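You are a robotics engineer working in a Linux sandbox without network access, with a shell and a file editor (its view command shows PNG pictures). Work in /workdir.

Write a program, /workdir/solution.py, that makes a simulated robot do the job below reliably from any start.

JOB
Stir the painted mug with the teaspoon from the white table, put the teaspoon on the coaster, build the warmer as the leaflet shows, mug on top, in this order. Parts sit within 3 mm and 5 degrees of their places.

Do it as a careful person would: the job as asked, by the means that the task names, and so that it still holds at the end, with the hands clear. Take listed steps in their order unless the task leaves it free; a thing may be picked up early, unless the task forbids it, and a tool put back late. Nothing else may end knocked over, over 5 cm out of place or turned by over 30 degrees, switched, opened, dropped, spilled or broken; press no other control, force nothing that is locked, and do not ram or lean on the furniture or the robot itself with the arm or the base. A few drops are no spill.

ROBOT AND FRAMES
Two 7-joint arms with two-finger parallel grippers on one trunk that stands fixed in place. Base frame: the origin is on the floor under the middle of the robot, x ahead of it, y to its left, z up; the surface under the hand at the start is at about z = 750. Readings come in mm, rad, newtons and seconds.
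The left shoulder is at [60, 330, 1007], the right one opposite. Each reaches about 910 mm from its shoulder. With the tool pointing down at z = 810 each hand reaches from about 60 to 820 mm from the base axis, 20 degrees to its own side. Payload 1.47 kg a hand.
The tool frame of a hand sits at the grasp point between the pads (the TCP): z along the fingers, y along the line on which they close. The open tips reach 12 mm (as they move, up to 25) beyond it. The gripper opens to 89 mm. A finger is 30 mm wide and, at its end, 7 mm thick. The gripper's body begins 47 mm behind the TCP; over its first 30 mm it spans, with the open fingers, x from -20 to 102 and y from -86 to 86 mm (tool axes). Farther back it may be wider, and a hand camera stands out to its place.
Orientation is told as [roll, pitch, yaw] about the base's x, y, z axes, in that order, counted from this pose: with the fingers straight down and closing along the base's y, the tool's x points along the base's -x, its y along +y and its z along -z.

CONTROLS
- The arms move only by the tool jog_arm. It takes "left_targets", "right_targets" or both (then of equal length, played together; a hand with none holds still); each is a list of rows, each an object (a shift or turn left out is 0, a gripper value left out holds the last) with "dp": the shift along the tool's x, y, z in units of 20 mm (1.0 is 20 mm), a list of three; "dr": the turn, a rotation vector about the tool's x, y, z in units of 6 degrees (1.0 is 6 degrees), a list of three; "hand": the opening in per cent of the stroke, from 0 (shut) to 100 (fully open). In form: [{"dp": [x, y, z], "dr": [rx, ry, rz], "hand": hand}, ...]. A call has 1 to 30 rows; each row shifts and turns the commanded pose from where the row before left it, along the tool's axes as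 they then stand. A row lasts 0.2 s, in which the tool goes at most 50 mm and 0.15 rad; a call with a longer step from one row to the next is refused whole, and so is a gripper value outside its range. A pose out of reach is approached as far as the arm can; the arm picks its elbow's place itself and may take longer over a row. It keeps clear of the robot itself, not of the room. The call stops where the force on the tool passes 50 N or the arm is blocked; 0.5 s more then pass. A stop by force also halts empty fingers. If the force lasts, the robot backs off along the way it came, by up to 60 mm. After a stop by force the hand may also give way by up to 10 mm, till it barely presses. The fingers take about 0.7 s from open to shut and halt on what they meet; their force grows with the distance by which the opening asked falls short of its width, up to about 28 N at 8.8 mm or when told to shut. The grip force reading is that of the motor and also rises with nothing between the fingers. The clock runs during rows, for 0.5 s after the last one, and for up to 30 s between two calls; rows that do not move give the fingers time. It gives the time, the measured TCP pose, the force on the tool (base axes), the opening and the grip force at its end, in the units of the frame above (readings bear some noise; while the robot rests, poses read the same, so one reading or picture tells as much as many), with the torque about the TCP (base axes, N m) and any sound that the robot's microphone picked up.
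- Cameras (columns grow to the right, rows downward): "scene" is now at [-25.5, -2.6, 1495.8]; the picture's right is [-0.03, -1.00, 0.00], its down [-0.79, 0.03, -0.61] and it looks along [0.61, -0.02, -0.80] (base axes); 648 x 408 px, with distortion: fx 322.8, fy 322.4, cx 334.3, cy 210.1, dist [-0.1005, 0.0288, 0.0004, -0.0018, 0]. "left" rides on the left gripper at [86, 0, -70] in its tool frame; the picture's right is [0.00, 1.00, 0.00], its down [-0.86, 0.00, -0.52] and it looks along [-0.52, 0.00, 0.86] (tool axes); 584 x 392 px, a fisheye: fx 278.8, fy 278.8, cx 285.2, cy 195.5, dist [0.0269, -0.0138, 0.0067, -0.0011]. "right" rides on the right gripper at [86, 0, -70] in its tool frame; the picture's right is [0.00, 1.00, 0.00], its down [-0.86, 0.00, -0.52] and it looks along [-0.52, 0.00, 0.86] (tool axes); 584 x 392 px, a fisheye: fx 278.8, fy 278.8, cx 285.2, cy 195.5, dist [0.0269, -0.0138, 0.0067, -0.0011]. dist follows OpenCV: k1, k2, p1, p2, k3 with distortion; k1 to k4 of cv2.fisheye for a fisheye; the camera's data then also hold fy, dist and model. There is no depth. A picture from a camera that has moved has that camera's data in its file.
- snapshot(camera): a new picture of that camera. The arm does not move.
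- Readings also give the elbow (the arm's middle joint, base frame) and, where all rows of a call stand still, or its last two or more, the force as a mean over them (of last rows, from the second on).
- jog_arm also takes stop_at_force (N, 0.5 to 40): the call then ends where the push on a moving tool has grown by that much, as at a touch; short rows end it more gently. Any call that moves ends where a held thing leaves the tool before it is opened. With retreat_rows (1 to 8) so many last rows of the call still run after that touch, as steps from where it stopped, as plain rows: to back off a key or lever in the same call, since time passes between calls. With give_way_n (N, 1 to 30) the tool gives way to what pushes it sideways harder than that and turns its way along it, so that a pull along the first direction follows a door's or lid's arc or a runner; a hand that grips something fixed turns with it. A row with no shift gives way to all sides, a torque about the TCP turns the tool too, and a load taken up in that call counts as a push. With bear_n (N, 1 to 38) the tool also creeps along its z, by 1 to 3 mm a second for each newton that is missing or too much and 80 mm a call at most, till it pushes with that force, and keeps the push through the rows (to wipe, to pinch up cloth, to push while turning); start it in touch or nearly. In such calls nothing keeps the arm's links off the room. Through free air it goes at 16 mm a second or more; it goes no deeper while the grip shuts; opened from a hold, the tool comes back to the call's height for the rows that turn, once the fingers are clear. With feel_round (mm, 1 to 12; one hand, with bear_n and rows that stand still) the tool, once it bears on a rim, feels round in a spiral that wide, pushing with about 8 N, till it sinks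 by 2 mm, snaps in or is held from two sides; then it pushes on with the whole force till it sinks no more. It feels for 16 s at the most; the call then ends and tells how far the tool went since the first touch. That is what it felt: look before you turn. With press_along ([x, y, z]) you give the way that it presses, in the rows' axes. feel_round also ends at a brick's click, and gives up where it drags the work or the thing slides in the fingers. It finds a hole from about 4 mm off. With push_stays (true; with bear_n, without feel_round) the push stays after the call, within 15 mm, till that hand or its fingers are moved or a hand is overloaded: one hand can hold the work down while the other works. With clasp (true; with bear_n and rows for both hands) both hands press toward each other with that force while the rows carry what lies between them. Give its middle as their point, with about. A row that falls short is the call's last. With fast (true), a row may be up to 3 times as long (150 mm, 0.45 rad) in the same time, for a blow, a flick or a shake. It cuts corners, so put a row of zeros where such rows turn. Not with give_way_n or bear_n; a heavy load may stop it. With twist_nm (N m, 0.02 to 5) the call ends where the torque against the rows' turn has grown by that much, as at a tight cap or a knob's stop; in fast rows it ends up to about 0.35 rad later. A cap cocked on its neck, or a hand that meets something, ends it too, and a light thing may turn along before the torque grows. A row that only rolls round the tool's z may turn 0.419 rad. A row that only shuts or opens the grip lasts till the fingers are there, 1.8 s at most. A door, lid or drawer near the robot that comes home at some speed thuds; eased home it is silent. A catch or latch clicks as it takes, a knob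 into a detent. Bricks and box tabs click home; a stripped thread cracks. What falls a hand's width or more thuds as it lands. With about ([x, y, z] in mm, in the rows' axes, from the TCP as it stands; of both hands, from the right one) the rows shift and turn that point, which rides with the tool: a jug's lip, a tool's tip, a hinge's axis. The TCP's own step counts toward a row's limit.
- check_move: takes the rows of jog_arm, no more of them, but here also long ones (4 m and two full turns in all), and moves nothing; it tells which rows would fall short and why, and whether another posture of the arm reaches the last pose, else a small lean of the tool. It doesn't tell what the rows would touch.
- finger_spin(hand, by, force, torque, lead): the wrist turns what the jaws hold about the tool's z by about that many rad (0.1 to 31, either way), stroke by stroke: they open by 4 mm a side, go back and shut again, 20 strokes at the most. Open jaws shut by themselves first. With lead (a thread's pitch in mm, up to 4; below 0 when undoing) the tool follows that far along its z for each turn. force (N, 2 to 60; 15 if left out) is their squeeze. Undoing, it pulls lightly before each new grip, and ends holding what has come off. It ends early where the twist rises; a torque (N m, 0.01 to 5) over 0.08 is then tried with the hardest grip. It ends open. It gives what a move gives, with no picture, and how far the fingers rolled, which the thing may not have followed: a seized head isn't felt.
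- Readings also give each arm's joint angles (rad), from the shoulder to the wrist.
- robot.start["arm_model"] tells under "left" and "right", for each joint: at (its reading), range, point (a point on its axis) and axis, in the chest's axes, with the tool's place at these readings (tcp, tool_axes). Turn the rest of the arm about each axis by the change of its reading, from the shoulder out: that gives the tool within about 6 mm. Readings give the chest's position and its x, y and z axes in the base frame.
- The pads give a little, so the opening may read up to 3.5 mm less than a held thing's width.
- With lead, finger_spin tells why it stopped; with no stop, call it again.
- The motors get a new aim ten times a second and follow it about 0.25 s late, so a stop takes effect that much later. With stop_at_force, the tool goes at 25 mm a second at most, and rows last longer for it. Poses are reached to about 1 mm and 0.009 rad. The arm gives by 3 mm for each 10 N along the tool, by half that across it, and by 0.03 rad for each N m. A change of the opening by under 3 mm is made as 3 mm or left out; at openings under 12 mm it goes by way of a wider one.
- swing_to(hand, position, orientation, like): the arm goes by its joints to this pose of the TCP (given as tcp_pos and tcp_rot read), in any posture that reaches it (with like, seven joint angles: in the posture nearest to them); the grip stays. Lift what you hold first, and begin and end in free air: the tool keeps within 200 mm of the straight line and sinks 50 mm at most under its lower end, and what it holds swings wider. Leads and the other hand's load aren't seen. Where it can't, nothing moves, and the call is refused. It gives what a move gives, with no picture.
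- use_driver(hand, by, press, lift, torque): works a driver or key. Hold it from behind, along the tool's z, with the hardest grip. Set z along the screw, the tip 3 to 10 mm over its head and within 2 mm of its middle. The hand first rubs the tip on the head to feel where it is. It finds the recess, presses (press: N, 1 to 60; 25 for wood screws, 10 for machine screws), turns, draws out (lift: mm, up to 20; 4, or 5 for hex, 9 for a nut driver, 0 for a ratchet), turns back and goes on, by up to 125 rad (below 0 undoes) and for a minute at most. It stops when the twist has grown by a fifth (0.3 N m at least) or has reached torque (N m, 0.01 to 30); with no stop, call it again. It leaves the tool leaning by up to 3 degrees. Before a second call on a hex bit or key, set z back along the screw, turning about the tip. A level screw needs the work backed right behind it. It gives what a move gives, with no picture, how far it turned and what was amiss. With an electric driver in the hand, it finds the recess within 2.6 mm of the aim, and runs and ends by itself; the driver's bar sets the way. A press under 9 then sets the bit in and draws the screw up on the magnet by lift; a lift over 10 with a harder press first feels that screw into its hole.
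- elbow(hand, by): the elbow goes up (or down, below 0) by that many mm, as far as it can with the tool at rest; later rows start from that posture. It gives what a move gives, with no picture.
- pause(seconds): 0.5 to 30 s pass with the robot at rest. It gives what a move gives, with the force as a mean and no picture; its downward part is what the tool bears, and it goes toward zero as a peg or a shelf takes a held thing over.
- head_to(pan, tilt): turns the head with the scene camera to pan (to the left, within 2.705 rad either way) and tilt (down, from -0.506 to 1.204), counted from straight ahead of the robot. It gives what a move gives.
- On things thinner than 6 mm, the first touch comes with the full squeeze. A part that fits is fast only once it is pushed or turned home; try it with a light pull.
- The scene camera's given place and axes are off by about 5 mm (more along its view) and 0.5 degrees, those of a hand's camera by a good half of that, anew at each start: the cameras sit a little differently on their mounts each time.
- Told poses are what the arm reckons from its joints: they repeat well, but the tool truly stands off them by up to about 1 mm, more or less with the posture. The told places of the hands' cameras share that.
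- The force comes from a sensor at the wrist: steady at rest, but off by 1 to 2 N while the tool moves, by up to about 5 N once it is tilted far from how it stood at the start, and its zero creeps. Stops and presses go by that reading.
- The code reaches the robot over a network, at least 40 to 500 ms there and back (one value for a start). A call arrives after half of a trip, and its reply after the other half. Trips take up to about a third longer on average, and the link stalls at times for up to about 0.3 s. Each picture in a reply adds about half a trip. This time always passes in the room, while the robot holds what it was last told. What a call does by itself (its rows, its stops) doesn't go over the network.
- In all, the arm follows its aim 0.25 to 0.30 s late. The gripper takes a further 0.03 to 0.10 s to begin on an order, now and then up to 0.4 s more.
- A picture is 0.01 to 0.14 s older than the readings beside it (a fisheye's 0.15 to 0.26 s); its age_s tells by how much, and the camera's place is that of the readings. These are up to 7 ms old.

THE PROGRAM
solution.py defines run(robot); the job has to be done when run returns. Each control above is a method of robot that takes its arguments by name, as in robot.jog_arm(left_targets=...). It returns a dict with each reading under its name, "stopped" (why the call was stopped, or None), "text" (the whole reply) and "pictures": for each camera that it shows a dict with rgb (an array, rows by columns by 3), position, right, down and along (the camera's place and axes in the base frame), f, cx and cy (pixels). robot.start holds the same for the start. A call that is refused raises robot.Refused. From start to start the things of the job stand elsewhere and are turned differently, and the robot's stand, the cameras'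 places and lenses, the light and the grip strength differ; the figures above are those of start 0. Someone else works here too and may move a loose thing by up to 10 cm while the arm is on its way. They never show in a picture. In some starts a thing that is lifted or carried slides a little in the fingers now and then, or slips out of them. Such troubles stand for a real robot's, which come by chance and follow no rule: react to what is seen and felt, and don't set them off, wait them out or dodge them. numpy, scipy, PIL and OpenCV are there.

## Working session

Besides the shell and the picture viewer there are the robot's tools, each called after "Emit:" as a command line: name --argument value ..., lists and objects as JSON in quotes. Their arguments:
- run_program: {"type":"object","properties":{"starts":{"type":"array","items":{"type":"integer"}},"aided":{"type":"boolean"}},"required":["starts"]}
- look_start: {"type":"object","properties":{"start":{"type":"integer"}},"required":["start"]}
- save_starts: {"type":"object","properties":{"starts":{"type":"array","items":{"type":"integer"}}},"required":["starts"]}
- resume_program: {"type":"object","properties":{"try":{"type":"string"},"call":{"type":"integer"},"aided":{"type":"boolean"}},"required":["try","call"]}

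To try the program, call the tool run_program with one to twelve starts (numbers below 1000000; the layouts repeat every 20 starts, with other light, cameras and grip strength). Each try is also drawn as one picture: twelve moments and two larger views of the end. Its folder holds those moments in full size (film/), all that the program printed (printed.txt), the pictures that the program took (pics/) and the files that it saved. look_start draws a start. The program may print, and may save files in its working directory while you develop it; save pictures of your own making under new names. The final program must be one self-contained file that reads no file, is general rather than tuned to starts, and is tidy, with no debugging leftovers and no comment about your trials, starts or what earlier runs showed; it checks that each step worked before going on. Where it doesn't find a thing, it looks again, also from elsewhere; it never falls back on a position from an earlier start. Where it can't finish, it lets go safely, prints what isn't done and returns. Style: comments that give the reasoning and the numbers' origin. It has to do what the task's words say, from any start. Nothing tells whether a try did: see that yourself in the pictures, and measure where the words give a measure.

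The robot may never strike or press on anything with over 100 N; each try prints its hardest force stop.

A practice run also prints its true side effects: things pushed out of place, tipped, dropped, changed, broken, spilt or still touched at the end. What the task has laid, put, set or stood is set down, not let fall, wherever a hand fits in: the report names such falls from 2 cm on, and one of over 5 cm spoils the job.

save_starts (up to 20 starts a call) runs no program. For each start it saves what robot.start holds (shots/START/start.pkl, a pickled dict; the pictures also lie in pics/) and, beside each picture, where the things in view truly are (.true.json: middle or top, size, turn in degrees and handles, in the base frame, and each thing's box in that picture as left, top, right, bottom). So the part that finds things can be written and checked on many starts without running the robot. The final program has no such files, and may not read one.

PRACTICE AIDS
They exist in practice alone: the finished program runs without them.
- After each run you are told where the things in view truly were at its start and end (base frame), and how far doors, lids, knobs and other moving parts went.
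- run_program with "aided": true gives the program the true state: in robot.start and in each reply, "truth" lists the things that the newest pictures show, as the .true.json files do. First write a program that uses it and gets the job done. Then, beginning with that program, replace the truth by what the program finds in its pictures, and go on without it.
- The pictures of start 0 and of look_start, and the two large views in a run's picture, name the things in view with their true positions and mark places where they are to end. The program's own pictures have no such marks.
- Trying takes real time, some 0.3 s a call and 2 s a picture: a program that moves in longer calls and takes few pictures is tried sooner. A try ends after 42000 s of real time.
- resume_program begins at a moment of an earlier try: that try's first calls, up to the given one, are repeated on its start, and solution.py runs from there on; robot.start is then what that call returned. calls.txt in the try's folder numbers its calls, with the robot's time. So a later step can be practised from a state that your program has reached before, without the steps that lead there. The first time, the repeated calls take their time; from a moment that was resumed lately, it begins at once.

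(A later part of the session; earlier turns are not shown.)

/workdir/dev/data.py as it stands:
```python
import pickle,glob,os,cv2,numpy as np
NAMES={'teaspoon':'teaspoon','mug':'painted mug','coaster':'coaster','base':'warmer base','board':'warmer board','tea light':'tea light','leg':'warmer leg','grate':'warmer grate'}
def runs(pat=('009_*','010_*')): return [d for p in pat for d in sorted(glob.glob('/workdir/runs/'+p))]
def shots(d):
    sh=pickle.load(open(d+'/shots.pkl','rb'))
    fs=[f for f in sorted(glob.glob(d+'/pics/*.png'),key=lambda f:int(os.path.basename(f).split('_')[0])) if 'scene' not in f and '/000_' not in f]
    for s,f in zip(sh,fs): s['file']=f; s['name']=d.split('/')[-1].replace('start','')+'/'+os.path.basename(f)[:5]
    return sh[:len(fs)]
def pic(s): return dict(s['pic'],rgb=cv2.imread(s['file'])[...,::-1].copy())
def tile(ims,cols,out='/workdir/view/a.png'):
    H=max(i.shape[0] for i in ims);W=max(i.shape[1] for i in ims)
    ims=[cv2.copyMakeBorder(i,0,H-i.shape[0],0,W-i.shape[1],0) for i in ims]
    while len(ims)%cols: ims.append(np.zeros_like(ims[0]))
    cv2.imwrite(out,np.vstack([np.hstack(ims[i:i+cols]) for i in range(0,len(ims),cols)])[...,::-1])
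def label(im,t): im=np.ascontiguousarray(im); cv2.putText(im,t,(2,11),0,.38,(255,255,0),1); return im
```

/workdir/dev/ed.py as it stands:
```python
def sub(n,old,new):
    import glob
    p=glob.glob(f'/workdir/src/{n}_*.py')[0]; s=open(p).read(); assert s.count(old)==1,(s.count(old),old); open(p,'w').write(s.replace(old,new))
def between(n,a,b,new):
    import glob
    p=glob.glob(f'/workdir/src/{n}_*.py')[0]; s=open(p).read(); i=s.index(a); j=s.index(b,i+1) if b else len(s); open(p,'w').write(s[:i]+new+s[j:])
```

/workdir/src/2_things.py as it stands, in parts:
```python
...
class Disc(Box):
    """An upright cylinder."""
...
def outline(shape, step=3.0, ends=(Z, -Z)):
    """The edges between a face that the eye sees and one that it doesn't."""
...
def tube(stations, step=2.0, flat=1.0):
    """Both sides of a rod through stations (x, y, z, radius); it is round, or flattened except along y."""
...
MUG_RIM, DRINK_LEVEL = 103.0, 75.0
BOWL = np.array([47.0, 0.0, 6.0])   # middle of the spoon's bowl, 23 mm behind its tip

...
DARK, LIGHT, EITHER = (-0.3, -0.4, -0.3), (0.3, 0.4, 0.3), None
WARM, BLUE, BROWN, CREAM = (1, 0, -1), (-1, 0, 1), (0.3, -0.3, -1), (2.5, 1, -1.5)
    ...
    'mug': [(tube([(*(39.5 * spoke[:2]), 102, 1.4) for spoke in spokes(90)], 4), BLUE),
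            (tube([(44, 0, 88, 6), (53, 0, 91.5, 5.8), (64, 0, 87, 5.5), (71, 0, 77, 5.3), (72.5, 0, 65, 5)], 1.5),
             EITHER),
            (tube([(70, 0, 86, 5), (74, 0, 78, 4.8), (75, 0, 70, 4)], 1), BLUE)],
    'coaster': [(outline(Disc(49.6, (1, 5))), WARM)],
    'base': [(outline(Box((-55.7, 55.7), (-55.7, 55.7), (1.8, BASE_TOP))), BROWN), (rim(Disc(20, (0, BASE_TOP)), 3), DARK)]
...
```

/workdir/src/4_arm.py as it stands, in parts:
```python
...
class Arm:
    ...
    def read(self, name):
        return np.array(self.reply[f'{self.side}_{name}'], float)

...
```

```bash
cd /workdir && cat src/6_job*
```

```text
# ----------------------------------------------------------------------- job

# Places, headings and tilts from which the left hand's camera sees the table, for a
# first and a second round; the right hand's are their mirror images.
SURVEYS = [[(450, 330, 1080, -25, 40), (450, 0, 1080, -20, 40), (600, 150, 1020, -80, 25)],
           [(450, 480, 1060, 10, 30), (330, 150, 1060, -40, 10), (560, 60, 1060, -10, 35)]]
WHOLE_TABLE = np.array([220, -700]), np.array([900, 600])

# The bowl, 28 mm wide, then keeps 5 mm from the mug's wall. The powder's lumps are
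# gone after about 25 turns and the colour is even after 40.
STIR_RADIUS, STIR_TURNS = 18.0, 45

# A leg finds its socket from 1 mm off, which is about how well the hand can aim.
# Shifts for one try after another; the aim is least sure along the camera's view.
PECKS = [(0, 0), (0, 0), (-1.2, 0), (1.2, 0), (0, 1.2), (0, -1.2), (-1.5, 1.2), (1.5, -1.2), (-1.5, -1.2), (1.5, 1.2),
         (-2.6, 0), (2.6, 0)]


class Job:
    def __init__(self, robot):
        self.arms = [Arm(robot, 'left'), Arm(robot, 'right')]
        self.on_table = [Thing(kind) for kind in ('mug', 'base', 'coaster', 'board', 'tea light', 'teaspoon')]
        self.mug, self.base, self.coaster, self.board, self.light, self.spoon = self.on_table
        self.legs = [Thing('leg', shift(x, y, BOARD_TOP), self.board) for x, y in RACK_HOLES]
        self.grate = Thing('grate', shift(45, 0, RAIL_TOP), self.board)
        self.things = self.on_table + self.legs + [self.grate]
        self.room = Room(self.things, self.arms)
        # The spoon stirs with its bowl just under the surface and the fingers over the rim.
        self.dip = Goal(self.mug, [shift(z=DRINK_LEVEL - 18) @ turn(Z, heading) @ turn(Y, 90 - lean) @ frame(-BOWL)
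                                   for heading in HEADINGS for lean in (0, 10)])
        # It is longer than the coaster is wide: 6 mm back, its bowl rests well inside the edge.
        self.lay = Goal(self.coaster, [turn(Z, heading) @ shift(-6, 0, COASTER_TOP) for heading in HEADINGS],
                        push=3, near_hand=[self.coaster])
        self.turns = 0
        self.doubted = None     # the last place from which a thing seemed to have gone

    # -- finding

    def guesses(self, thing, views, corners):
        """Where a loose thing may be: a list of (likelihood, pose)."""
        if thing.kind == 'leg' and thing.lost:
            holes = [self.board.pose @ shift(*hole, BOARD_TOP) for hole in RACK_HOLES]
            holes += [self.base.pose @ shift(*socket, BASE_FLOOR) for socket in SOCKETS]
            return [(0.5, hole) for hole in holes] + likely_legs(thing, views, self.things, *corners, self.room.beyond)
        if thing.kind == 'leg':     # it may lie the other way round
            return [(1.0, thing.pose @ shift(z=LEG_SHOULDER) @ turn(X, 180))] * (thing.state == 'tipped leg')
        guesses = likely_poses(thing, views, self.things, *corners)
        if thing is self.spoon and thing.lost:      # in the mug, leaning on the rim
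            guesses += [(0.5, self.mug.pose @ turn(Z, heading) @ shift(36, 0, MUG_RIM) @ turn(Y, 90 + lean) @ shift(along, 0, -2))
                        for heading in range(0, 360, 10) for lean, along in ((20, 34), (32, 44))]
        return guesses

    def find(self, thing, views, corners=None):
        """Update a thing's pose from the views. A part is looked for at its seat, a loose
        thing also between two corners, or as far round as someone may have moved it."""
        guesses = []
        if thing.parent is None:
            guesses = self.guesses(thing, views, corners or (thing.place[:2] - 220, thing.place[:2] + 220))
        else:
            was = thing.parent.pose
            self.find(thing.parent, views)
            if thing is self.grate and not thing.parent.has_left(was):
                thing.parent.pose = was     # the grate hides too much of it for a better fit
        found = locate(thing, views, self.things, guesses)
        if found:
            thing.lost = False
            self.room.claim(thing)
        return found

    def survey(self, missing, views=()):
        """Look over the whole table with both hands."""
        views = list(views)
        for stations in SURVEYS:
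            for arm in self.arms:
                for x, y, z, heading, tilt in stations:
                    self.room.travel(arm, shift(x, y * arm.out, z) @ aim(heading * arm.out, tilt))
                    views.append(arm.look())
                arm.calibrate(views[-len(stations):])
            missing = [thing for thing in missing if not self.find(thing, views, WHOLE_TABLE)]
            if not missing:
                return views
        raise Trouble(f'the {missing[0].kind} is nowhere to be seen')

    def watch_mug(self, view):
        """The mug is tall enough to be run into if someone moves it, so it is checked in passing."""
        mug, was = self.mug, self.mug.pose
        if mug.parent is None and not mug.lost and view.share(mug, self.things) > 0.7:
            if locate(mug, [view], self.things):
                mug.pose = was
            else:
                self.find(mug, [view])

    def inspect(self, arm, thing, near, least=1):
        """Measure a thing from close by, in at least so many views; if it isn't seen, look from elsewhere."""
        views = []
        while len(views) < least + 2:
            self.room.travel(arm, self.room.vantage(arm, thing, near, views))
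            views.append(arm.look())
            check_grip(views[-1])
            self.watch_mug(views[-1])
            if len(views) >= least and self.find(thing, views):
                return views
        if arm.load is not None:
            raise Trouble(f'the {thing.kind} is not where it was')
        thing.lose()
        if not self.find(thing, views):
            self.survey([thing], views)
        return views

    def last_look(self, arm, thing, views):
        """Just before the hand goes down: the thing must still be there. So close a view
        may be poor, so it isn't held twice against a place that a good view confirms."""
        view, was = arm.look(), thing.pose
        check_grip(view)
        if view.share(thing, self.things) > 0.12:
            if locate(thing, [view], self.things) and not thing.has_left(was):
                measure(thing, views + [view], self.things)
            else:
                thing.pose = was
                if self.doubted is None or thing.has_left(self.doubted):
                    self.doubted = was
                    raise Trouble(f'the {thing.kind} seems to have been moved')
        return view

    # -- handling

    def choose(self, thing, goals):
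        """A plan, its hold and its goals: those asked for or, where a thing lies too awkwardly, a free spot."""
        holds = [thing.state] + ['leg by its ends'] * (thing.state == 'tipped leg')
        for hold, bound_for in [(thing.state, goals)] + [(hold, [aside]) for hold in holds for aside in asides(thing)]:
            if plan := self.room.plan(thing, hold, bound_for):
                return plan, hold, bound_for
        if thing is not self.mug and self.mug.distance(carry(thing.pose, thing.skin)).min() < 80:
            self.set_aside(self.take(self.mug, asides(self.mug)))
        thing.lose()
        raise Trouble(f'no hand had the reach and the room for the {thing.kind}')

    def take(self, thing, goals):
        """Get a thing in hand so that it can go to all goals, if need be by way of a free spot. Returns the arm."""
        arm = thing.parent
        if isinstance(arm, Arm):
            if all(self.room.serves(arm, goal) for goal in goals):
                return arm
            self.set_aside(arm)
        if thing.lost:      # it takes several views to tell how high and which way it has come to lie
            thing.pose = at_rest(thing, thing.pose, self.things)
            arm = min(self.arms, key=lambda arm: gap(arm.pose, thing.pose)[0])
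            self.inspect(arm, thing, arm.command, 3)
        for _ in range(5):
            (arm, grip), hold, bound_for = self.choose(thing, goals)
            was = thing.pose
            views = self.inspect(arm, thing, was @ grip, 1 if hold == thing.kind else 3)
            if not thing.has_left(was):
                self.pick_up(arm, thing, hold, grip, views)
                if bound_for is goals:
                    return arm
                self.set_aside(arm)
        raise Trouble(f'no grip brings the {thing.kind} to its place')

    def pick_up(self, arm, thing, hold, grip, views):
        how, top = HOLDS[hold], carry(thing.pose, thing.skin)[:, 2].max()
        arm.set_opening(how.wide)
        self.room.travel(arm, at_least(thing.pose @ grip, finger_points(how.wide), top + 8))
        self.last_look(arm, thing, views)
        tool = thing.pose @ grip
        arm.approach(at_least(tool, finger_points(how.wide), top + 4), 4)
        if how.low:
            if not arm.move(raised(tool, 4), 4, touch=3):
                arm.move(raised(tool, -5), 1, touch=3)
            arm.rise(0.3 + max(0, tip_reach(how.most) - tip_reach(how.wide)))   # the tips come forward as they shut
        else:
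            arm.move(tool, 5, touch=4, wait=1)
        held, arrived = inv(arm.pose) @ tool, gap(arm.pose, tool)[0] < 6
        if arrived:
            arm.set_opening(how.shut)
        if not how.least < arm.width < how.most:
            thing.lose()
            raise Trouble(f'the fingers {"missed" if arrived else "met something on their way to"} the {thing.kind}')
        # The pads centre and align it; only its offset along them remains.
        arm.load, arm.hold = thing, hold
        thing.parent, thing.local = arm, frame(held[:3, 3] * (1, 0, 1)) @ inv(grip)
        arm.rise(22, step=5)

    def hover(self, arm, goal, height):
        """The best of a goal's seats, and the tool's pose with its load that high over it."""
        seat = goal.seats[self.room.seat_costs(arm, goal).argmin()]
        return seat, raised(goal.support.pose @ seat @ inv(arm.load.local), height)

    def set_aside(self, arm):
        aside = min(asides(arm.load), key=lambda goal: not self.room.serves(arm, goal))
        self.room.travel(arm, self.hover(arm, aside, 25)[1])
        arm.rise(-30, step=2, touch=3)
        arm.let_go()
        self.room.withdraw(arm)

    def bring(self, arm, goal, height):
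        """Measure a goal's support and carry the load to that height over a seat. Returns the seat and the views."""
        was = goal.support.pose
        views = self.inspect(arm, goal.support, self.hover(arm, goal, 0)[1])
        if goal.support.has_left(was) and not self.room.serves(arm, goal):
            raise Trouble(f'the {goal.support.kind} has been moved out of reach')
        seat, tool = self.hover(arm, goal, height)
        self.room.travel(arm, tool)
        return seat, views

    def put(self, arm, goal):
        """Lower the load into a seat, and let go only once it has gone down."""
        thing = arm.load
        seat, views = self.bring(arm, goal, goal.depth + 25)
        for peck in PECKS:
            # With the load and its seat measured in one picture, the camera's errors cancel.
            score, seen = fit_load(self.last_look(arm, goal.support, views), (1.2, 0.4, 0.3, 1, 2, 0))
            if score < 0.55 or thing is self.spoon:
                seen = thing.pose
            views = []      # a try may nudge the support
            tool = goal.support.pose @ seat @ inv(seen) @ arm.pose
            tool = frame(carry(turn(Z, heading_of(tool)), (*peck, 0))) @ tool
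            end = raised(tool, -3)
            if thing is self.light:     # the fingers can't follow it into the pocket
                end = at_least(end, finger_points(arm.width), goal.support.place[2] + BASE_TOP + 1.5)
            if not arm.approach(raised(tool, goal.depth + 3), goal.push):
                arm.move(end, 1.5, touch=goal.push)
            if goal.loose <= arm.pose[2, 3] - tool[2, 3] < goal.depth - 2:      # it has entered, but rubs
                arm.move(end, 1.5, touch=2 * goal.push)
            short = arm.pose[2, 3] - tool[2, 3]
            if short < goal.loose:
                arm.let_go(goal.support)
                thing.local = seat
                self.room.withdraw(arm)
                return seat
            if goal.depth:      # it stands on the seat's rim, which tells its height in the fingers
                thing.pose = raised(thing.pose, goal.depth - short)
            arm.rise(5 + max(0, goal.depth - short), step=5, wait=1)
        raise Trouble(f'the {thing.kind} does not go down into its place')

    def place(self, thing, goal, leeway):
        """Put a thing in its place, and see that it sits there within `leeway` (mm, degrees)."""
        arm = self.take(thing, [goal])
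        seat = self.put(arm, goal)
        # A second view tells how deep a part has gone in; a mere shift shows best from above alone.
        self.inspect(arm, thing, arm.command, 2 if goal.depth else 1)
        if np.greater(gap(goal.support.pose @ seat, thing.pose), leeway).any():
            raise Trouble(f'the {thing.kind} does not sit right')
        thing.settle(seat)

    # -- the steps

    def look_round(self):
        views = self.survey(self.on_table)
        for arm in self.arms:
            arm.align([view for view in views if view.arm is arm], [self.mug, self.base, self.coaster], self.things)
        for thing in self.on_table:
            locate(thing, views, self.things)

    def stir(self):
        arm = self.take(self.spoon, [self.dip, self.lay])
        while self.turns < 2 * STIR_TURNS:
            seat, views = self.bring(arm, self.dip, 95)     # the spoon's tip is then 25 mm over the rim
            self.last_look(arm, self.mug, views)
            tool = self.mug.pose @ seat @ inv(self.spoon.local)
            arm.move(raised(tool, 90))
            if arm.move(tool, 5, touch=4):
                raise Trouble('the teaspoon met something on its way into the mug')
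            circle = [frame(STIR_RADIUS * spoke) @ tool for spoke in spokes(6)]
            for _ in range(max(STIR_TURNS - self.turns, 15) // 5):
                arm.jog(circle * 5)
                self.turns += 5
            arm.move(tool, wait=2)
            arm.rise(50, wait=10)       # out of the drink but still in the mug, to drip off
            if is_even(self.inspect(arm, self.mug, arm.command)[-1], self.mug):
                return
        print(f'The drink does not look even, though it has had {self.turns} turns.')

    def mug_on_top(self):
        # The grate has 1.5 mm of play on its pins, so the mug goes midway between its middle and the base's.
        x, y, _ = carry(inv(self.grate.pose), self.base.place).clip(-1.5, 1.5) / 2
        seats = [shift(x, y, PLATE) @ turn(Z, heading) for heading in (0, 180)]
        self.place(self.mug, Goal(self.grate, seats, loose=12, near_load=self.legs), (2, 3.5))

    def steps(self):
        def in_base(x, y, **how):
            seats = [shift(x, y, BASE_FLOOR) @ turn(Z, heading) for heading in HEADINGS]
            return Goal(self.base, seats, BASE_TOP - BASE_FLOOR, **how)

        yield self.look_round
        yield self.stir
        yield lambda: self.place(self.spoon, self.lay, (9, 180))
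        yield lambda: self.place(self.light, in_base(0, 0, loose=11.5, near_hand=[self.base]), (5, 12))
        # Near legs go to far sockets first, so that the others are not in the hand's way.
        shoulder = min((arm.shoulder for arm in self.arms), key=lambda at: norm(self.base.place + self.legs[0].place - 2 * at))
        legs = sorted(self.legs, key=lambda leg: norm(leg.place - shoulder))
        sockets = sorted(SOCKETS, key=lambda socket: -norm(carry(self.base.pose, (*socket, 0)) - shoulder))
        for leg, socket in zip(legs, sockets):
            yield functools.partial(self.place, leg, in_base(*socket, loose=6, push=8), (4, 6))
        on_pins = [shift(z=BASE_FLOOR + LEG_SHOULDER) @ turn(Z, heading) for heading in (0, 90, 180, 270)]
        yield lambda: self.place(self.grate, Goal(self.base, on_pins, LEG_TOP - LEG_SHOULDER, 4, near_load=self.legs), (4, 4))
        yield self.mug_on_top

    def free_hand(self, arm):
        if arm.width < STROKE - 3:
            arm.let_go()
            self.room.withdraw(arm)

    def persist(self, step):
        """Do a step; after a trouble, draw back and go at it again, every third time with a new grip."""
        for tries in itertools.count(1):
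            try:
                for arm in self.arms:
                    if arm.load is None:
                        self.free_hand(arm)
                    elif tries % 3 == 0:
                        self.set_aside(arm)
                return step()
            except Trouble as trouble:
                if tries == 8:
                    raise
                print(f'{trouble}; trying again')

    def clear_hands(self):
        """Set down what is still held, on a free spot or else right below, and draw back."""
        for arm in sorted(self.arms, key=lambda arm: arm.width):
            if arm.load is not None:
                with contextlib.suppress(Trouble):
                    self.set_aside(arm)
            if arm.load is not None:
                with contextlib.suppress(Trouble):
                    arm.rise(-headroom(arm.command, arm.bulk) - 3, step=3, touch=4)
            with contextlib.suppress(Trouble):
                self.free_hand(arm)
            with contextlib.suppress(Trouble):
                self.room.retire(arm)


def run(robot):
    job = Job(robot)
    to_do = ['finding the things', 'stirring', 'the teaspoon on the coaster', 'the tea light',
             'leg 1', 'leg 2', 'leg 3', 'leg 4', 'the grate', 'the mug on top']
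    try:
        for step in job.steps():
            job.persist(step)
            del to_do[0]
    except Trouble as trouble:
        print(f'Stopped: {trouble}. Not done: {", ".join(to_do)}.')
    finally:
        job.clear_hands()
```

```bash
cd /workdir && cat dev/ed.py dev/vt.py; echo ------; cat /tmp/m8.py; echo ------; cat /tmp/m1.py; echo -----; cat /tmp/h2.py; ls /tmp/*.py
```

```text
def sub(n,old,new):
    import glob
    p=glob.glob(f'/workdir/src/{n}_*.py')[0]; s=open(p).read(); assert s.count(old)==1,(s.count(old),old); open(p,'w').write(s.replace(old,new))
def between(n,a,b,new):
    import glob
    p=glob.glob(f'/workdir/src/{n}_*.py')[0]; s=open(p).read(); i=s.index(a); j=s.index(b,i+1) if b else len(s); open(p,'w').write(s[:i]+new+s[j:])
# offline vision test helpers (exec it)
import sys,time,glob; sys.path.insert(0,'/workdir/dev')
from data import *
for _f in sorted(glob.glob('/workdir/src/*.py')): exec(compile(open(_f).read(),_f,'exec'))
np.set_printoptions(precision=2,suppress=True,linewidth=200)
MID={'teaspoon':(0,0,7),'mug':(18.1,0,51.5),'coaster':(0,0,3),'base':(0,0,9),'board':(0,0,12),'tea light':(0,0,11),'leg':(0,0,35),'grate':(0,0,9)}
class FakeArm:
    def __init__(s): s.mount_error=np.eye(4); s.load=None
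    calibrate=Arm.calibrate; align=Arm.align
    def view(s,sh,load='auto'):
        if isinstance(load,str): load=sh['load'] and Thing(sh['load'][0],sh['load'][1].copy(),Thing('hand',sh['tool'],solids=[0]))
        p=pic(sh); s.lens=p; s.pose=sh['tool']; s.width=sh['width']; s.camera=inv(s.pose)@camera_pose(p); s.load=load
        v=View(s,p); v.raw=p['rgb']; v.name=sh['name']; return v
def true_pose(kind,t):
    c=np.array(t['centre']);yaw=t['yaw']+(90 if kind in('grate','board') else 0)
    return frame(c)@turn(Z,yaw)@frame(-np.array(MID[kind]))
def true_things(sh):
    out=[]
    for k,n in NAMES.items():
        for t in sh['truth']:
            if t['name']==n: th=Thing(k,true_pose(k,t)); th.tilt=t['tilt']; th.centre=np.array(t['centre']); out.append(th)
    return out
def truth_of(sh,th):
    c=[t for t in true_things(sh) if t.kind==th.kind]
    return min(c,key=lambda t:norm(t.centre-carry(th.pose,MID[th.kind]))) if c else None
def believed(sh):
    """(things except the load, the thing looked at)"""
    T=[Thing(k,p.copy()) for k,p,_ in sh['things']]; i=[t for t in sh['tag'] if isinstance(t,int)]
    return [t for t,x in zip(T,sh['things']) if not x[2]],T[i[0]] if i else None
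def draw(v,things,others=(),size=360,zoom=None,text='',dot=10):
    U=[v.project(v.edges(t,others)[0]) for t in things]; u=np.vstack(U)
    b=np.vstack([u]+([] if len(u)>20 else [v.project(carry(t.pose,t.skin)) for t in things]))
    c=(b.min(0)+b.max(0))/2; z=zoom or size/(np.ptp(b,axis=0).max()*1.15+16)
    M=np.array([[z,0,size/2-z*c[0]],[0,z,size/2-z*c[1]]]); im=cv2.warpAffine(np.clip(v.rgb**.8*200,0,255).astype(np.uint8),M,(size,size),flags=cv2.INTER_CUBIC)
    for p in u@M[:,:2].T+M[:,2]: cv2.circle(im,tuple(np.rint(p*16).astype(int)),dot,(0,255,0),-1,cv2.LINE_AA,4)
    im=label(im,v.name); cv2.putText(im,text,(2,24),0,.38,(255,0,0),1); return im
def vec(P): return np.r_[P[:3,3],Rotation.from_matrix(P[:3,:3]).as_rotvec(degrees=True)]
def load_run(d):
    sh=shots(d); arms={}
    for side in('left','right'):
        a=arms[side]=FakeArm(); V=[a.view(s) for s in sh if s['side']==side and s['tag']=='survey'][:3]; a.calibrate(V)
        T=believed([s for s in sh if s['tag']!='survey'][0])[0]; m=a.mount_error; a.align(V,T[:3],T); a.tilt=vec(inv(m)@a.mount_error)[3:]
    return sh,arms
------
exec(open('/workdir/dev/vt.py').read())
R=[];B=collections.defaultdict(list)
for d in runs(['016_*','020_*','021_*']):
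    sh,arms=load_run(d); seen=set()
    for s in sh:
        if s['tag']=='survey' or 'last_look' in s['tag'] or s['load']: continue
        T,th=believed(s)
        if th is None or th.kind!='mug': continue
        t=truth_of(s,th)
        if t is None or tuple(t.centre) in seen: continue
        v=arms[s['side']].view(s)
        if angle(v.tool[:3,2],-Z)>30: continue
        seen.add(tuple(t.centre)); z=750 if t.place[2]<780 else 819
        th.pose=frame((*th.place[:2],z))@turn(Z,bearing(th.pose[:3,0])); sc=fit(th,[v],T,(3,3,1,0,0,5))
        if sc>.75: R.append([*carry(inv(th.pose),t.centre)[:2],th.place[2]-z,wrap(bearing(t.pose[:3,0])-bearing(th.pose[:3,0])),wrap(heading_of(v.tool)-bearing(th.pose[:3,0]))])
R=np.array(R)
for name,k in(('all',R[:,4]<999),('cam on handle side',abs(R[:,4])<60),('opposite',abs(R[:,4])>120)): print(name,k.sum(),R[k,:4].mean(0),R[k,:4].std(0))
------
exec(open('/workdir/dev/vt.py').read())
def lev(P,z): return frame((*P[:2,3],z))@turn(Z,bearing(P[:3,0]))
for d in runs([sys.argv[1]]):
    sh,arms=load_run(d)
    groups=[];cur=[]
    for s in sh:
        if s['tag']=='survey': continue
        T,th=believed(s)
        mug=[t for t in T if t.kind=='mug']
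        if mug and mug[0].place[2]>800 and th is mug[0] and 'last_look' not in s['tag']: cur.append(s)
        elif cur: groups.append(cur);cur=[]
    if cur: groups.append(cur)
    for g in groups[:3]:
        V=[arms[s['side']].view(s) for s in g]; out=[]
        for vs in [[v] for v in V]+[V[:2]]:
            T,mug=believed(g[0]); gr=[t for t in T if t.kind=='grate'][0]
            tm,tg=truth_of(g[0],mug),truth_of(g[0],gr)
            if tg is None: tg=gr
            mug.pose=lev(mug.pose,819); gr.pose=lev(gr.pose,816)
            a=fit(mug,vs,T,(3,3,1,0,0,5)); b=fit(gr,vs,T,(3,3,0.3,0,0,3))
            out.append(f'{(mug.place-gr.place)[:2].round(1)} {a:.2f} {b:.2f}')
        print(d[-3:],'T',(tm.place-tg.place)[:2].round(1),' | '.join(out),[(round(heading_of(v.tool)),round(90-angle(v.tool[:3,0],Z))) for v in V])
-----
exec(open('/workdir/dev/vt.py').read())
from scipy.optimize import minimize
D=[];RIM=EDGES['mug'][:1]
for d in runs(['020_*','021_*']):
    sh,arms=load_run(d); n=0
    for s in sh:
        if s['tag']=='survey': continue
        T,th=believed(s)
        if th is None or th.kind!='mug': continue
        t=truth_of(s,th); n+=1
        if t is None or n>11: continue
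        v=arms[s['side']].view(s); th.pose=frame((*t.place[:2],750 if t.place[2]<780 else 819),t.pose[:3,:3]); EDGES['mug']=RIM
        if fit(th,[v],[],(1,1,.5,0,0,0))>.7: D.append((v,th))
print(len(D),np.mean([(t.place[2]-750)%69 if (t.place[2]-750)%69<30 else (t.place[2]-750)%69-69 for v,t in D]))
off=np.arange(-3,3.1,1.)
D=D[::3]
for v,t in D: v.screens=[]
def score(E,b):
    EDGES['mug']=E; t=Thing('mug'); R=[]
    for v,m in D: t.pose=m.pose; R.append(v.evidence(t,[],off*b)[2])
    S=np.vstack(R); return ((S/(1.5+S))@np.exp(-.5*(off/1.2)**2)).mean()
def H(p): return [(tube([(46,0,p[0],p[1]),(55,0,p[2],p[3]),(p[4],0,p[4]+21,p[5]),(p[6],0,75,p[7]),(p[8],0,63,p[9])],1.5,p[10]/10),EITHER)]
p=np.array([88.5,6,91,5.8,65,5.5,71.5,5.3,72.5,5,8.]); t0=time.time()
for b,st in((2,1),(1.5,.6),(1,.4),(1,.2)):
    best=score(H(p),b)
    for i in list(range(11))*2:
        for s in(st,-st):
            q=p.copy(); q[i]+=s; moved=False
            while (x:=score(H(q),b))>best: best=x; p=q.copy(); q[i]+=s; moved=True
            if moved: break
    print(p,best,time.time()-t0,flush=True)
EDGES['mug']=H(p)
D.sort(key=lambda x:-abs(unit(carry(inv(x[1].pose),x[0].pose[:3,3])-(60,0,85))[1]))
tile([draw(v,[t],size=280,dot=6) for v,t in D[:3]+D[8::8]][:8],4)
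/tmp/c1.py
/tmp/c2.py
/tmp/c3.py
/tmp/c4.py
/tmp/d1.py
/tmp/d2.py
/tmp/d3.py
/tmp/d4.py
/tmp/e.py
/tmp/e1.py
/tmp/e10.py
/tmp/e2.py
/tmp/e3.py
/tmp/e4.py
/tmp/e5.py
/tmp/e6.py
/tmp/e7.py
/tmp/e8.py
/tmp/e9.py
/tmp/ed1.py
/tmp/f1.py
/tmp/fk.py
/tmp/g1.py
/tmp/h1.py
/tmp/h2.py
/tmp/j3.py
/tmp/m1.py
/tmp/m2.py
/tmp/m3.py
/tmp/m4.py
/tmp/m5.py
/tmp/m6.py
/tmp/m7.py
/tmp/m8.py
/tmp/m9.py
/tmp/r1.py
/tmp/r2.py
/tmp/s1.py
/tmp/s2.py
/tmp/s3.py
/tmp/s4.py
/tmp/t1.py
```

```bash
cd /workdir && cat dev/foot.py dev/short.py dev/M; ls; ls runs* | head -50
```

```text
# ======== dev only: logging (truth, where given, is only logged, never used)
import pickle, time, traceback, sys
np.set_printoptions(precision=1,suppress=True,linewidth=250)
_LOG=open('log.txt','w'); _T0=time.time(); _SHOTS=[]; _J=[]; _TRUTH=[[]]
_NAMES={'teaspoon':'teaspoon','mug':'painted mug','coaster':'coaster','base':'warmer base','board':'warmer board','tea light':'tea light','leg':'warmer leg','grate':'warmer grate'}
_MID={'teaspoon':(0,0,7),'mug':(18.1,0,51.5),'coaster':(0,0,3),'base':(0,0,9),'board':(0,0,12),'tea light':(0,0,11),'leg':(0,0,35),'grate':(0,0,9)}
_print=print
def log(*a): _print(*a,file=_LOG,flush=True)
def print(*a): _print(*a); log('PRINT',*a)
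def _vs(th):
    c=[t for t in _TRUTH[0] if t['name']==_NAMES[th.kind]]
    if not c: return ''
    mid=carry(th.pose,_MID[th.kind]); t=min(c,key=lambda t:norm(t['centre']-mid)); d=mid-t['centre']
    n={'base':4,'grate':4,'board':4,'mug':1,'teaspoon':1}.get(th.kind)
    return f"{'ERR' if norm(d)>3.5 else 'err'} {d} tilt {angle(th.pose[:3,2],Z):.0f}/{t['tilt']}"+(f" dyaw {wrap((bearing(th.pose[:3,0])-t['yaw'])*n)/n:.1f}" if n else '')
def _wrap(owner,name):
    def deco(f):
        old=owner[name] if isinstance(owner,dict) else getattr(owner,name)
        new=lambda *a,**k:f(old,*a,**k)
        owner.__setitem__(name,new) if isinstance(owner,dict) else setattr(owner,name,new)
    return deco
_N=[0]
@_wrap(Arm,'call')
def _(old,s,control,**k):
    _N[0]+=1
    try: r=old(s,control,**k)
    except Trouble as e: log('   .',_N[0],'REFUSED',str(e)[:200]); raise
    if control=='check_move':
        if 'fall short' in r['text']: log('   .',_N[0],'check',r['text'][r['text'].find('('):][:150])
    elif control=='snapshot':
        _TRUTH[0]=r.get('truth',[]); f=sys._getframe(); tags=[]
        while f: tags.append(f.f_code.co_name); th=f.f_locals.get('thing') if f.f_code.co_name in('inspect','last_look') else None; tags+=[_J[0].things.index(th)] if th else []; f=f.f_back
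        tags=[t for t in tags if isinstance(t,int) or t in('survey','inspect','last_look','take','bring','put','place','stir')]
        _SHOTS.append(dict(n=_N[0],side=s.side,tool=s.pose,width=s.width,truth=_TRUTH[0],tag='survey' if tags[:1]==['survey'] else tags,pic={a:b for a,b in r['pictures'][s.side].items() if a!='rgb'},load=s.load and (s.load.kind,s.load.local.copy()),things=[(t.kind,t.pose.copy(),t is s.load) for t in _J[0].things]))
        log('   .',_N[0],'snap',len(_SHOTS)-1,tags)
    else:
        g=lambda n:np.array(r[f'{s.side}_{n}']); P=frame(g('tcp_pos'),Rotation.from_euler('xyz',g('tcp_rot')).as_matrix()@FINGERS_DOWN)
        extra=[l.split('; the commanded')[0].replace('the force on the tool changed by as much as was asked','touch')[:140] for l in r['text'].split('\n') if not l.startswith(('left','right','chest','head','time_s'))]
        log('   .',_N[0],f'{time.time()-_T0:.0f}',r['time_s'],s.side[0],len(k.get(s.side+'_targets',[])) or control,P[:3,3],'h',round(heading_of(P)),'t',round(90-angle(P[:3,0],Z)),'F',g('contact_force'),'w',g('width'),'j',np.degrees(g('joint angles')).round().astype(int),*extra)
    return r
@_wrap(globals(),'locate')
def _(old,th,views,things,guesses=()):
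    was=th.pose; t0=time.time(); _SC.clear(); ok=old(th,views,things,guesses); d=gap(was,th.pose)
    if ok and sys._getframe(2).f_code.co_name=='watch_mug': return ok
    log('LOC' if ok else 'MISS',th.kind,len(views),'views',len(guesses),'guesses','first %.2f best %.2f'%(_SC[0],max(_SC)),'share %.2f'%views[-1].share(th,things),th.place,'moved %.1f %.1f'%d,_vs(th),'%.1fs'%(time.time()-t0)); return ok
_SC=[]
@_wrap(globals(),'fit')
def _(old,*a): s=old(*a); _SC.append(s); return s
@_wrap(globals(),'check_grip')
def _(old,v):
    if v.arm.hold not in('leg','grate','mug'): return v.load and log('held',v.load.kind,_vs(v.load))
    was=v.load.pose; _SC.clear(); old(v); d=gap(was,v.load.pose)
    log('SLID' if d[0]>.01 else 'grip',v.load.kind,'%.2f %.2f'%(_SC[0],max(_SC[1:])),v.load.place-was[:3,3],'%.1f'%d[1],_vs(v.load))
@_wrap(globals(),'fit_load')
def _(old,v,spread,*a):
    sc,P=old(v,spread,*a)
    if not a: log('aim %.2f'%sc,carry(turn(Z,-heading_of(v.tool)),P[:3,3]-v.load.place),'%.1f'%gap(P,v.load.pose)[1])
    return sc,P
_SHORT=False
@_wrap(globals(),'is_even')
def _(old,v,m): r=old(v,m); log('EVEN',r,_J[0].turns); return r or _SHORT
@_wrap(Room,'plan')
def _(old,s,th,hold,goals):
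    t0=time.time(); r=old(s,th,hold,goals)
    if not r: log('PLAN',hold,goals[0].support.kind,None); return r
    a,g=r; G=th.pose@g; log('PLAN',hold,goals[0].support.kind,a.side,round(heading_of(G)),round(90-angle(G[:3,0],Z)),'%.1fs'%(time.time()-t0)); return r
@_wrap(Job,'__init__')
def _(old,s,robot): _J[:]=[s]; old(s,robot)
@_wrap(Job,'put')
def _(old,s,arm,goal):
    n=len(_SHOTS); k=arm.load.kind; r=old(s,arm,goal); log('PUT',k,len(_SHOTS)-n-1); return r
@_wrap(globals(),'run')
def _(old,robot):
    for side in('left','right'):
        if side not in robot.start.setdefault('pictures',{}): _N[0]+=1; robot.start['pictures'][side]=robot.snapshot(camera=side)['pictures'][side]
    try: old(robot); log('END')
    except Exception: log(traceback.format_exc()); raise
    finally: pickle.dump(_SHOTS,open('shots.pkl','wb'))
STIR_TURNS=1; _SHORT=True; spokes_=spokes; spokes=lambda n: spokes_(1 if n==6 else n)
#!/bin/bash
# compact log without joints, times and snaps
/workdir/dev/L $1 $2 | sed 's/ j \[[^]]*\]//; s/ \. \([0-9]*\) [0-9]* [0-9.]* / \1 /; s/first [0-9.]* best //; s/ F \[[^]]*\]//' | grep -v ' snap '
dev
old
pics
runs
shots
solution.py
src
start0
view
002_start0
003_start0
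004_start0
005_start0
006_start0
007_start0
008_start0
009_start1
009_start2
009_start3
009_start4
009_start5
009_start6
010_start10
010_start11
010_start12
010_start13
010_start14
010_start17
010_start19
010_start21
010_start25
010_start7
010_start8
010_start9
011_start11
012_start0
013_start100
013_start101
013_start103
013_start105
013_start109
013_start111
013_start112
013_start114
014_start109
015_start109
016_start100
016_start101
016_start102
016_start103
016_start104
016_start105
016_start106
016_start107
016_start108
016_start109
016_start112
016_start114
017_start110
```

```bash
cd /workdir && cp -r src old/src_021b && cat > /tmp/ed2.py <<'EOF'
exec(open('/workdir/dev/ed.py').read())
between(2,"""            (tube([(44, 0, 88, 6), (53, 0, 91.5, 5.8)""","""    'coaster': [(outline(Disc(49.6""",
"""            (outline(Disc(39.2, (5.5, MUG_RIM)), 2, [-Z]), LIGHT),
            (tube(HANDLE, 1.5, 0.68), EITHER), (tube(HANDLE[2:], 1, 0.68), BLUE)],
""")
sub(2,"""BOWL = np.array""","""HANDLE = [(46, 0, 90.5, 6.1), (55, 0, 90.5, 6), (65.3, 0, 86.3, 5.9), (71, 0, 75.5, 5.9), (74, 0, 63, 5.6)]    # the mug's
BOWL = np.array""")
EOF
time python3 /tmp/m8.py; python3 /tmp/ed2.py; time python3 /tmp/m8.py
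```

```text
all 76 [18.23 -0.01 -0.01  0.3 ] [0.57 0.55 0.39 0.86]
cam on handle side 70 [18.28 -0.03  0.    0.13] [0.54 0.54 0.4  0.62]
opposite 6 [17.64  0.19 -0.15  2.36] [0.59 0.66 0.27 0.55]
all 76 [18.21 -0.05  0.02  0.14] [0.56 0.57 0.39 0.64]
cam on handle side 70 [18.26 -0.06  0.03  0.  ] [0.53 0.54 0.4  0.38]
opposite 6 [17.63 -0.02 -0.15  1.72] [0.61 0.84 0.25 0.91]
real	0m23.231s
user	0m42.765s
sys	0m0.656s

real	0m23.464s
user	0m44.538s
sys	0m0.450s
```

```bash
cd /workdir && grep -n "HANDLE" src/2_things.py && cat dev/survey_test.py && time python3 /tmp/m1.py '021_*'
```

```text
160:HANDLE = [(46, 0, 90.5, 6.1), (55, 0, 90.5, 6), (65.3, 0, 86.3, 5.9), (71, 0, 75.5, 5.9), (74, 0, 63, 5.6)]    # the mug's
188:            (tube(HANDLE, 1.5, 0.68), EITHER), (tube(HANDLE[2:], 1, 0.68), BLUE)],
exec(open('/workdir/dev/vt.py').read())
R=collections.defaultdict(list); t0=time.time()
for d in runs(sys.argv[1:]):
    sh,arms=load_run(d); S=[s for s in sh if s['tag']=='survey'][:6]; vs=[arms[s['side']].view(s) for s in S]
    TT={t.kind:t for s in S for t in true_things(s)}; J=Job.__new__(Job); _A=Arm; Arm=lambda *a:0; J.__init__(None); Arm=_A
    for th in J.on_table:
        ok=J.find(th,vs,WHOLE_TABLE); k=th.kind
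        if k not in TT: continue
        e=norm(carry(th.pose,MID[k])-TT[k].centre); n={'base':4}.get(k,1); dy=wrap((bearing(th.pose[:3,0])-bearing(TT[k].pose[:3,0]))*n)/n*(k not in('coaster','tea light')); dt=angle(th.pose[:3,2],Z)-TT[k].tilt
        R[k].append((e,abs(dy),abs(dt)))
        if not ok or e>4.5 or abs(dy)>5 or abs(dt)>6: print(d[-12:],k,ok,np.array([e,dy,dt]))
for k in R: print(k,len(R[k]),np.median(R[k],0),np.max(R[k],0))
print(time.time()-t0)
127 T [ 0.4 -3.5] [ 0.1 -2.9] 0.87 0.91 | [ 0.1 -2.9] 0.87 0.90 | [ 0.1 -2.9] 0.87 0.91 [(100, 0), (100, 0)]
127 T [-1.4 -1.4] [-1.4 -1.1] 0.87 0.93 | [-1.4 -1.1] 0.87 0.93 [(99, 0)]
128 T [0.9 1.7] [1.7 0.6] 0.93 0.89 | [1.7 0.6] 0.93 0.89 [(1, 12)]
129 T [ 0.1 -0.5] [ 0.6 -0.6] 0.87 0.84 | [ 0.6 -0.6] 0.87 0.84 [(-53, 0)]
130 T [-1.5  0.1] [-0.9  0.4] 0.89 0.92 | [-0.9  0.4] 0.89 0.92 [(82, 12)]
131 T [-0.1  1.7] [-0.2  1.1] 0.93 0.93 | [-0.2  1.1] 0.93 0.93 [(1, 12)]
132 T [ 0.1 -0.7] [-0.  -0.5] 0.87 0.95 | [-0.  -0.5] 0.87 0.95 [(-26, 24)]
133 T [1.4 2.6] [0.4 1.4] 0.90 0.92 | [0.4 1.4] 0.90 0.92 [(-9, 12)]
134 T [-1.   1.9] [-0.5  1.9] 0.86 0.92 | [-0.5  1.9] 0.86 0.92 [(-39, 24)]
135 T [1.4 0.4] [1.4 0.4] 0.86 0.92 | [1.3 0.4] 0.88 0.93 | [1.3 0.4] 0.86 0.93 [(60, 12), (60, 12)]
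135 T [-0.3  1.5] [-0.7  1.5] 0.88 0.95 | [-0.7  1.5] 0.87 0.95 | [-0.7  1.5] 0.87 0.95 [(60, 12), (60, 12)]
135 T [-0.6  0.4] [-0.4  0.6] 0.88 0.95 | [-0.4  0.6] 0.88 0.95 [(60, 12)]
136 T [1.4 1.1] [ 0.9 -0.3] 0.87 0.93 | [ 0.9 -0.3] 0.87 0.93 [(-57, 24)]
137 T [-0.5  1.3] [0.1 0.2] 0.87 0.96 | [0.1 0.2] 0.87 0.96 [(14, 24)]
138 T [0.6 1.1] [-0.   1.1] 0.90 0.84 | [-0.   1.1] 0.90 0.84 [(268, 0)]
real	0m8.892s
user	0m16.784s
sys	0m0.189s
```

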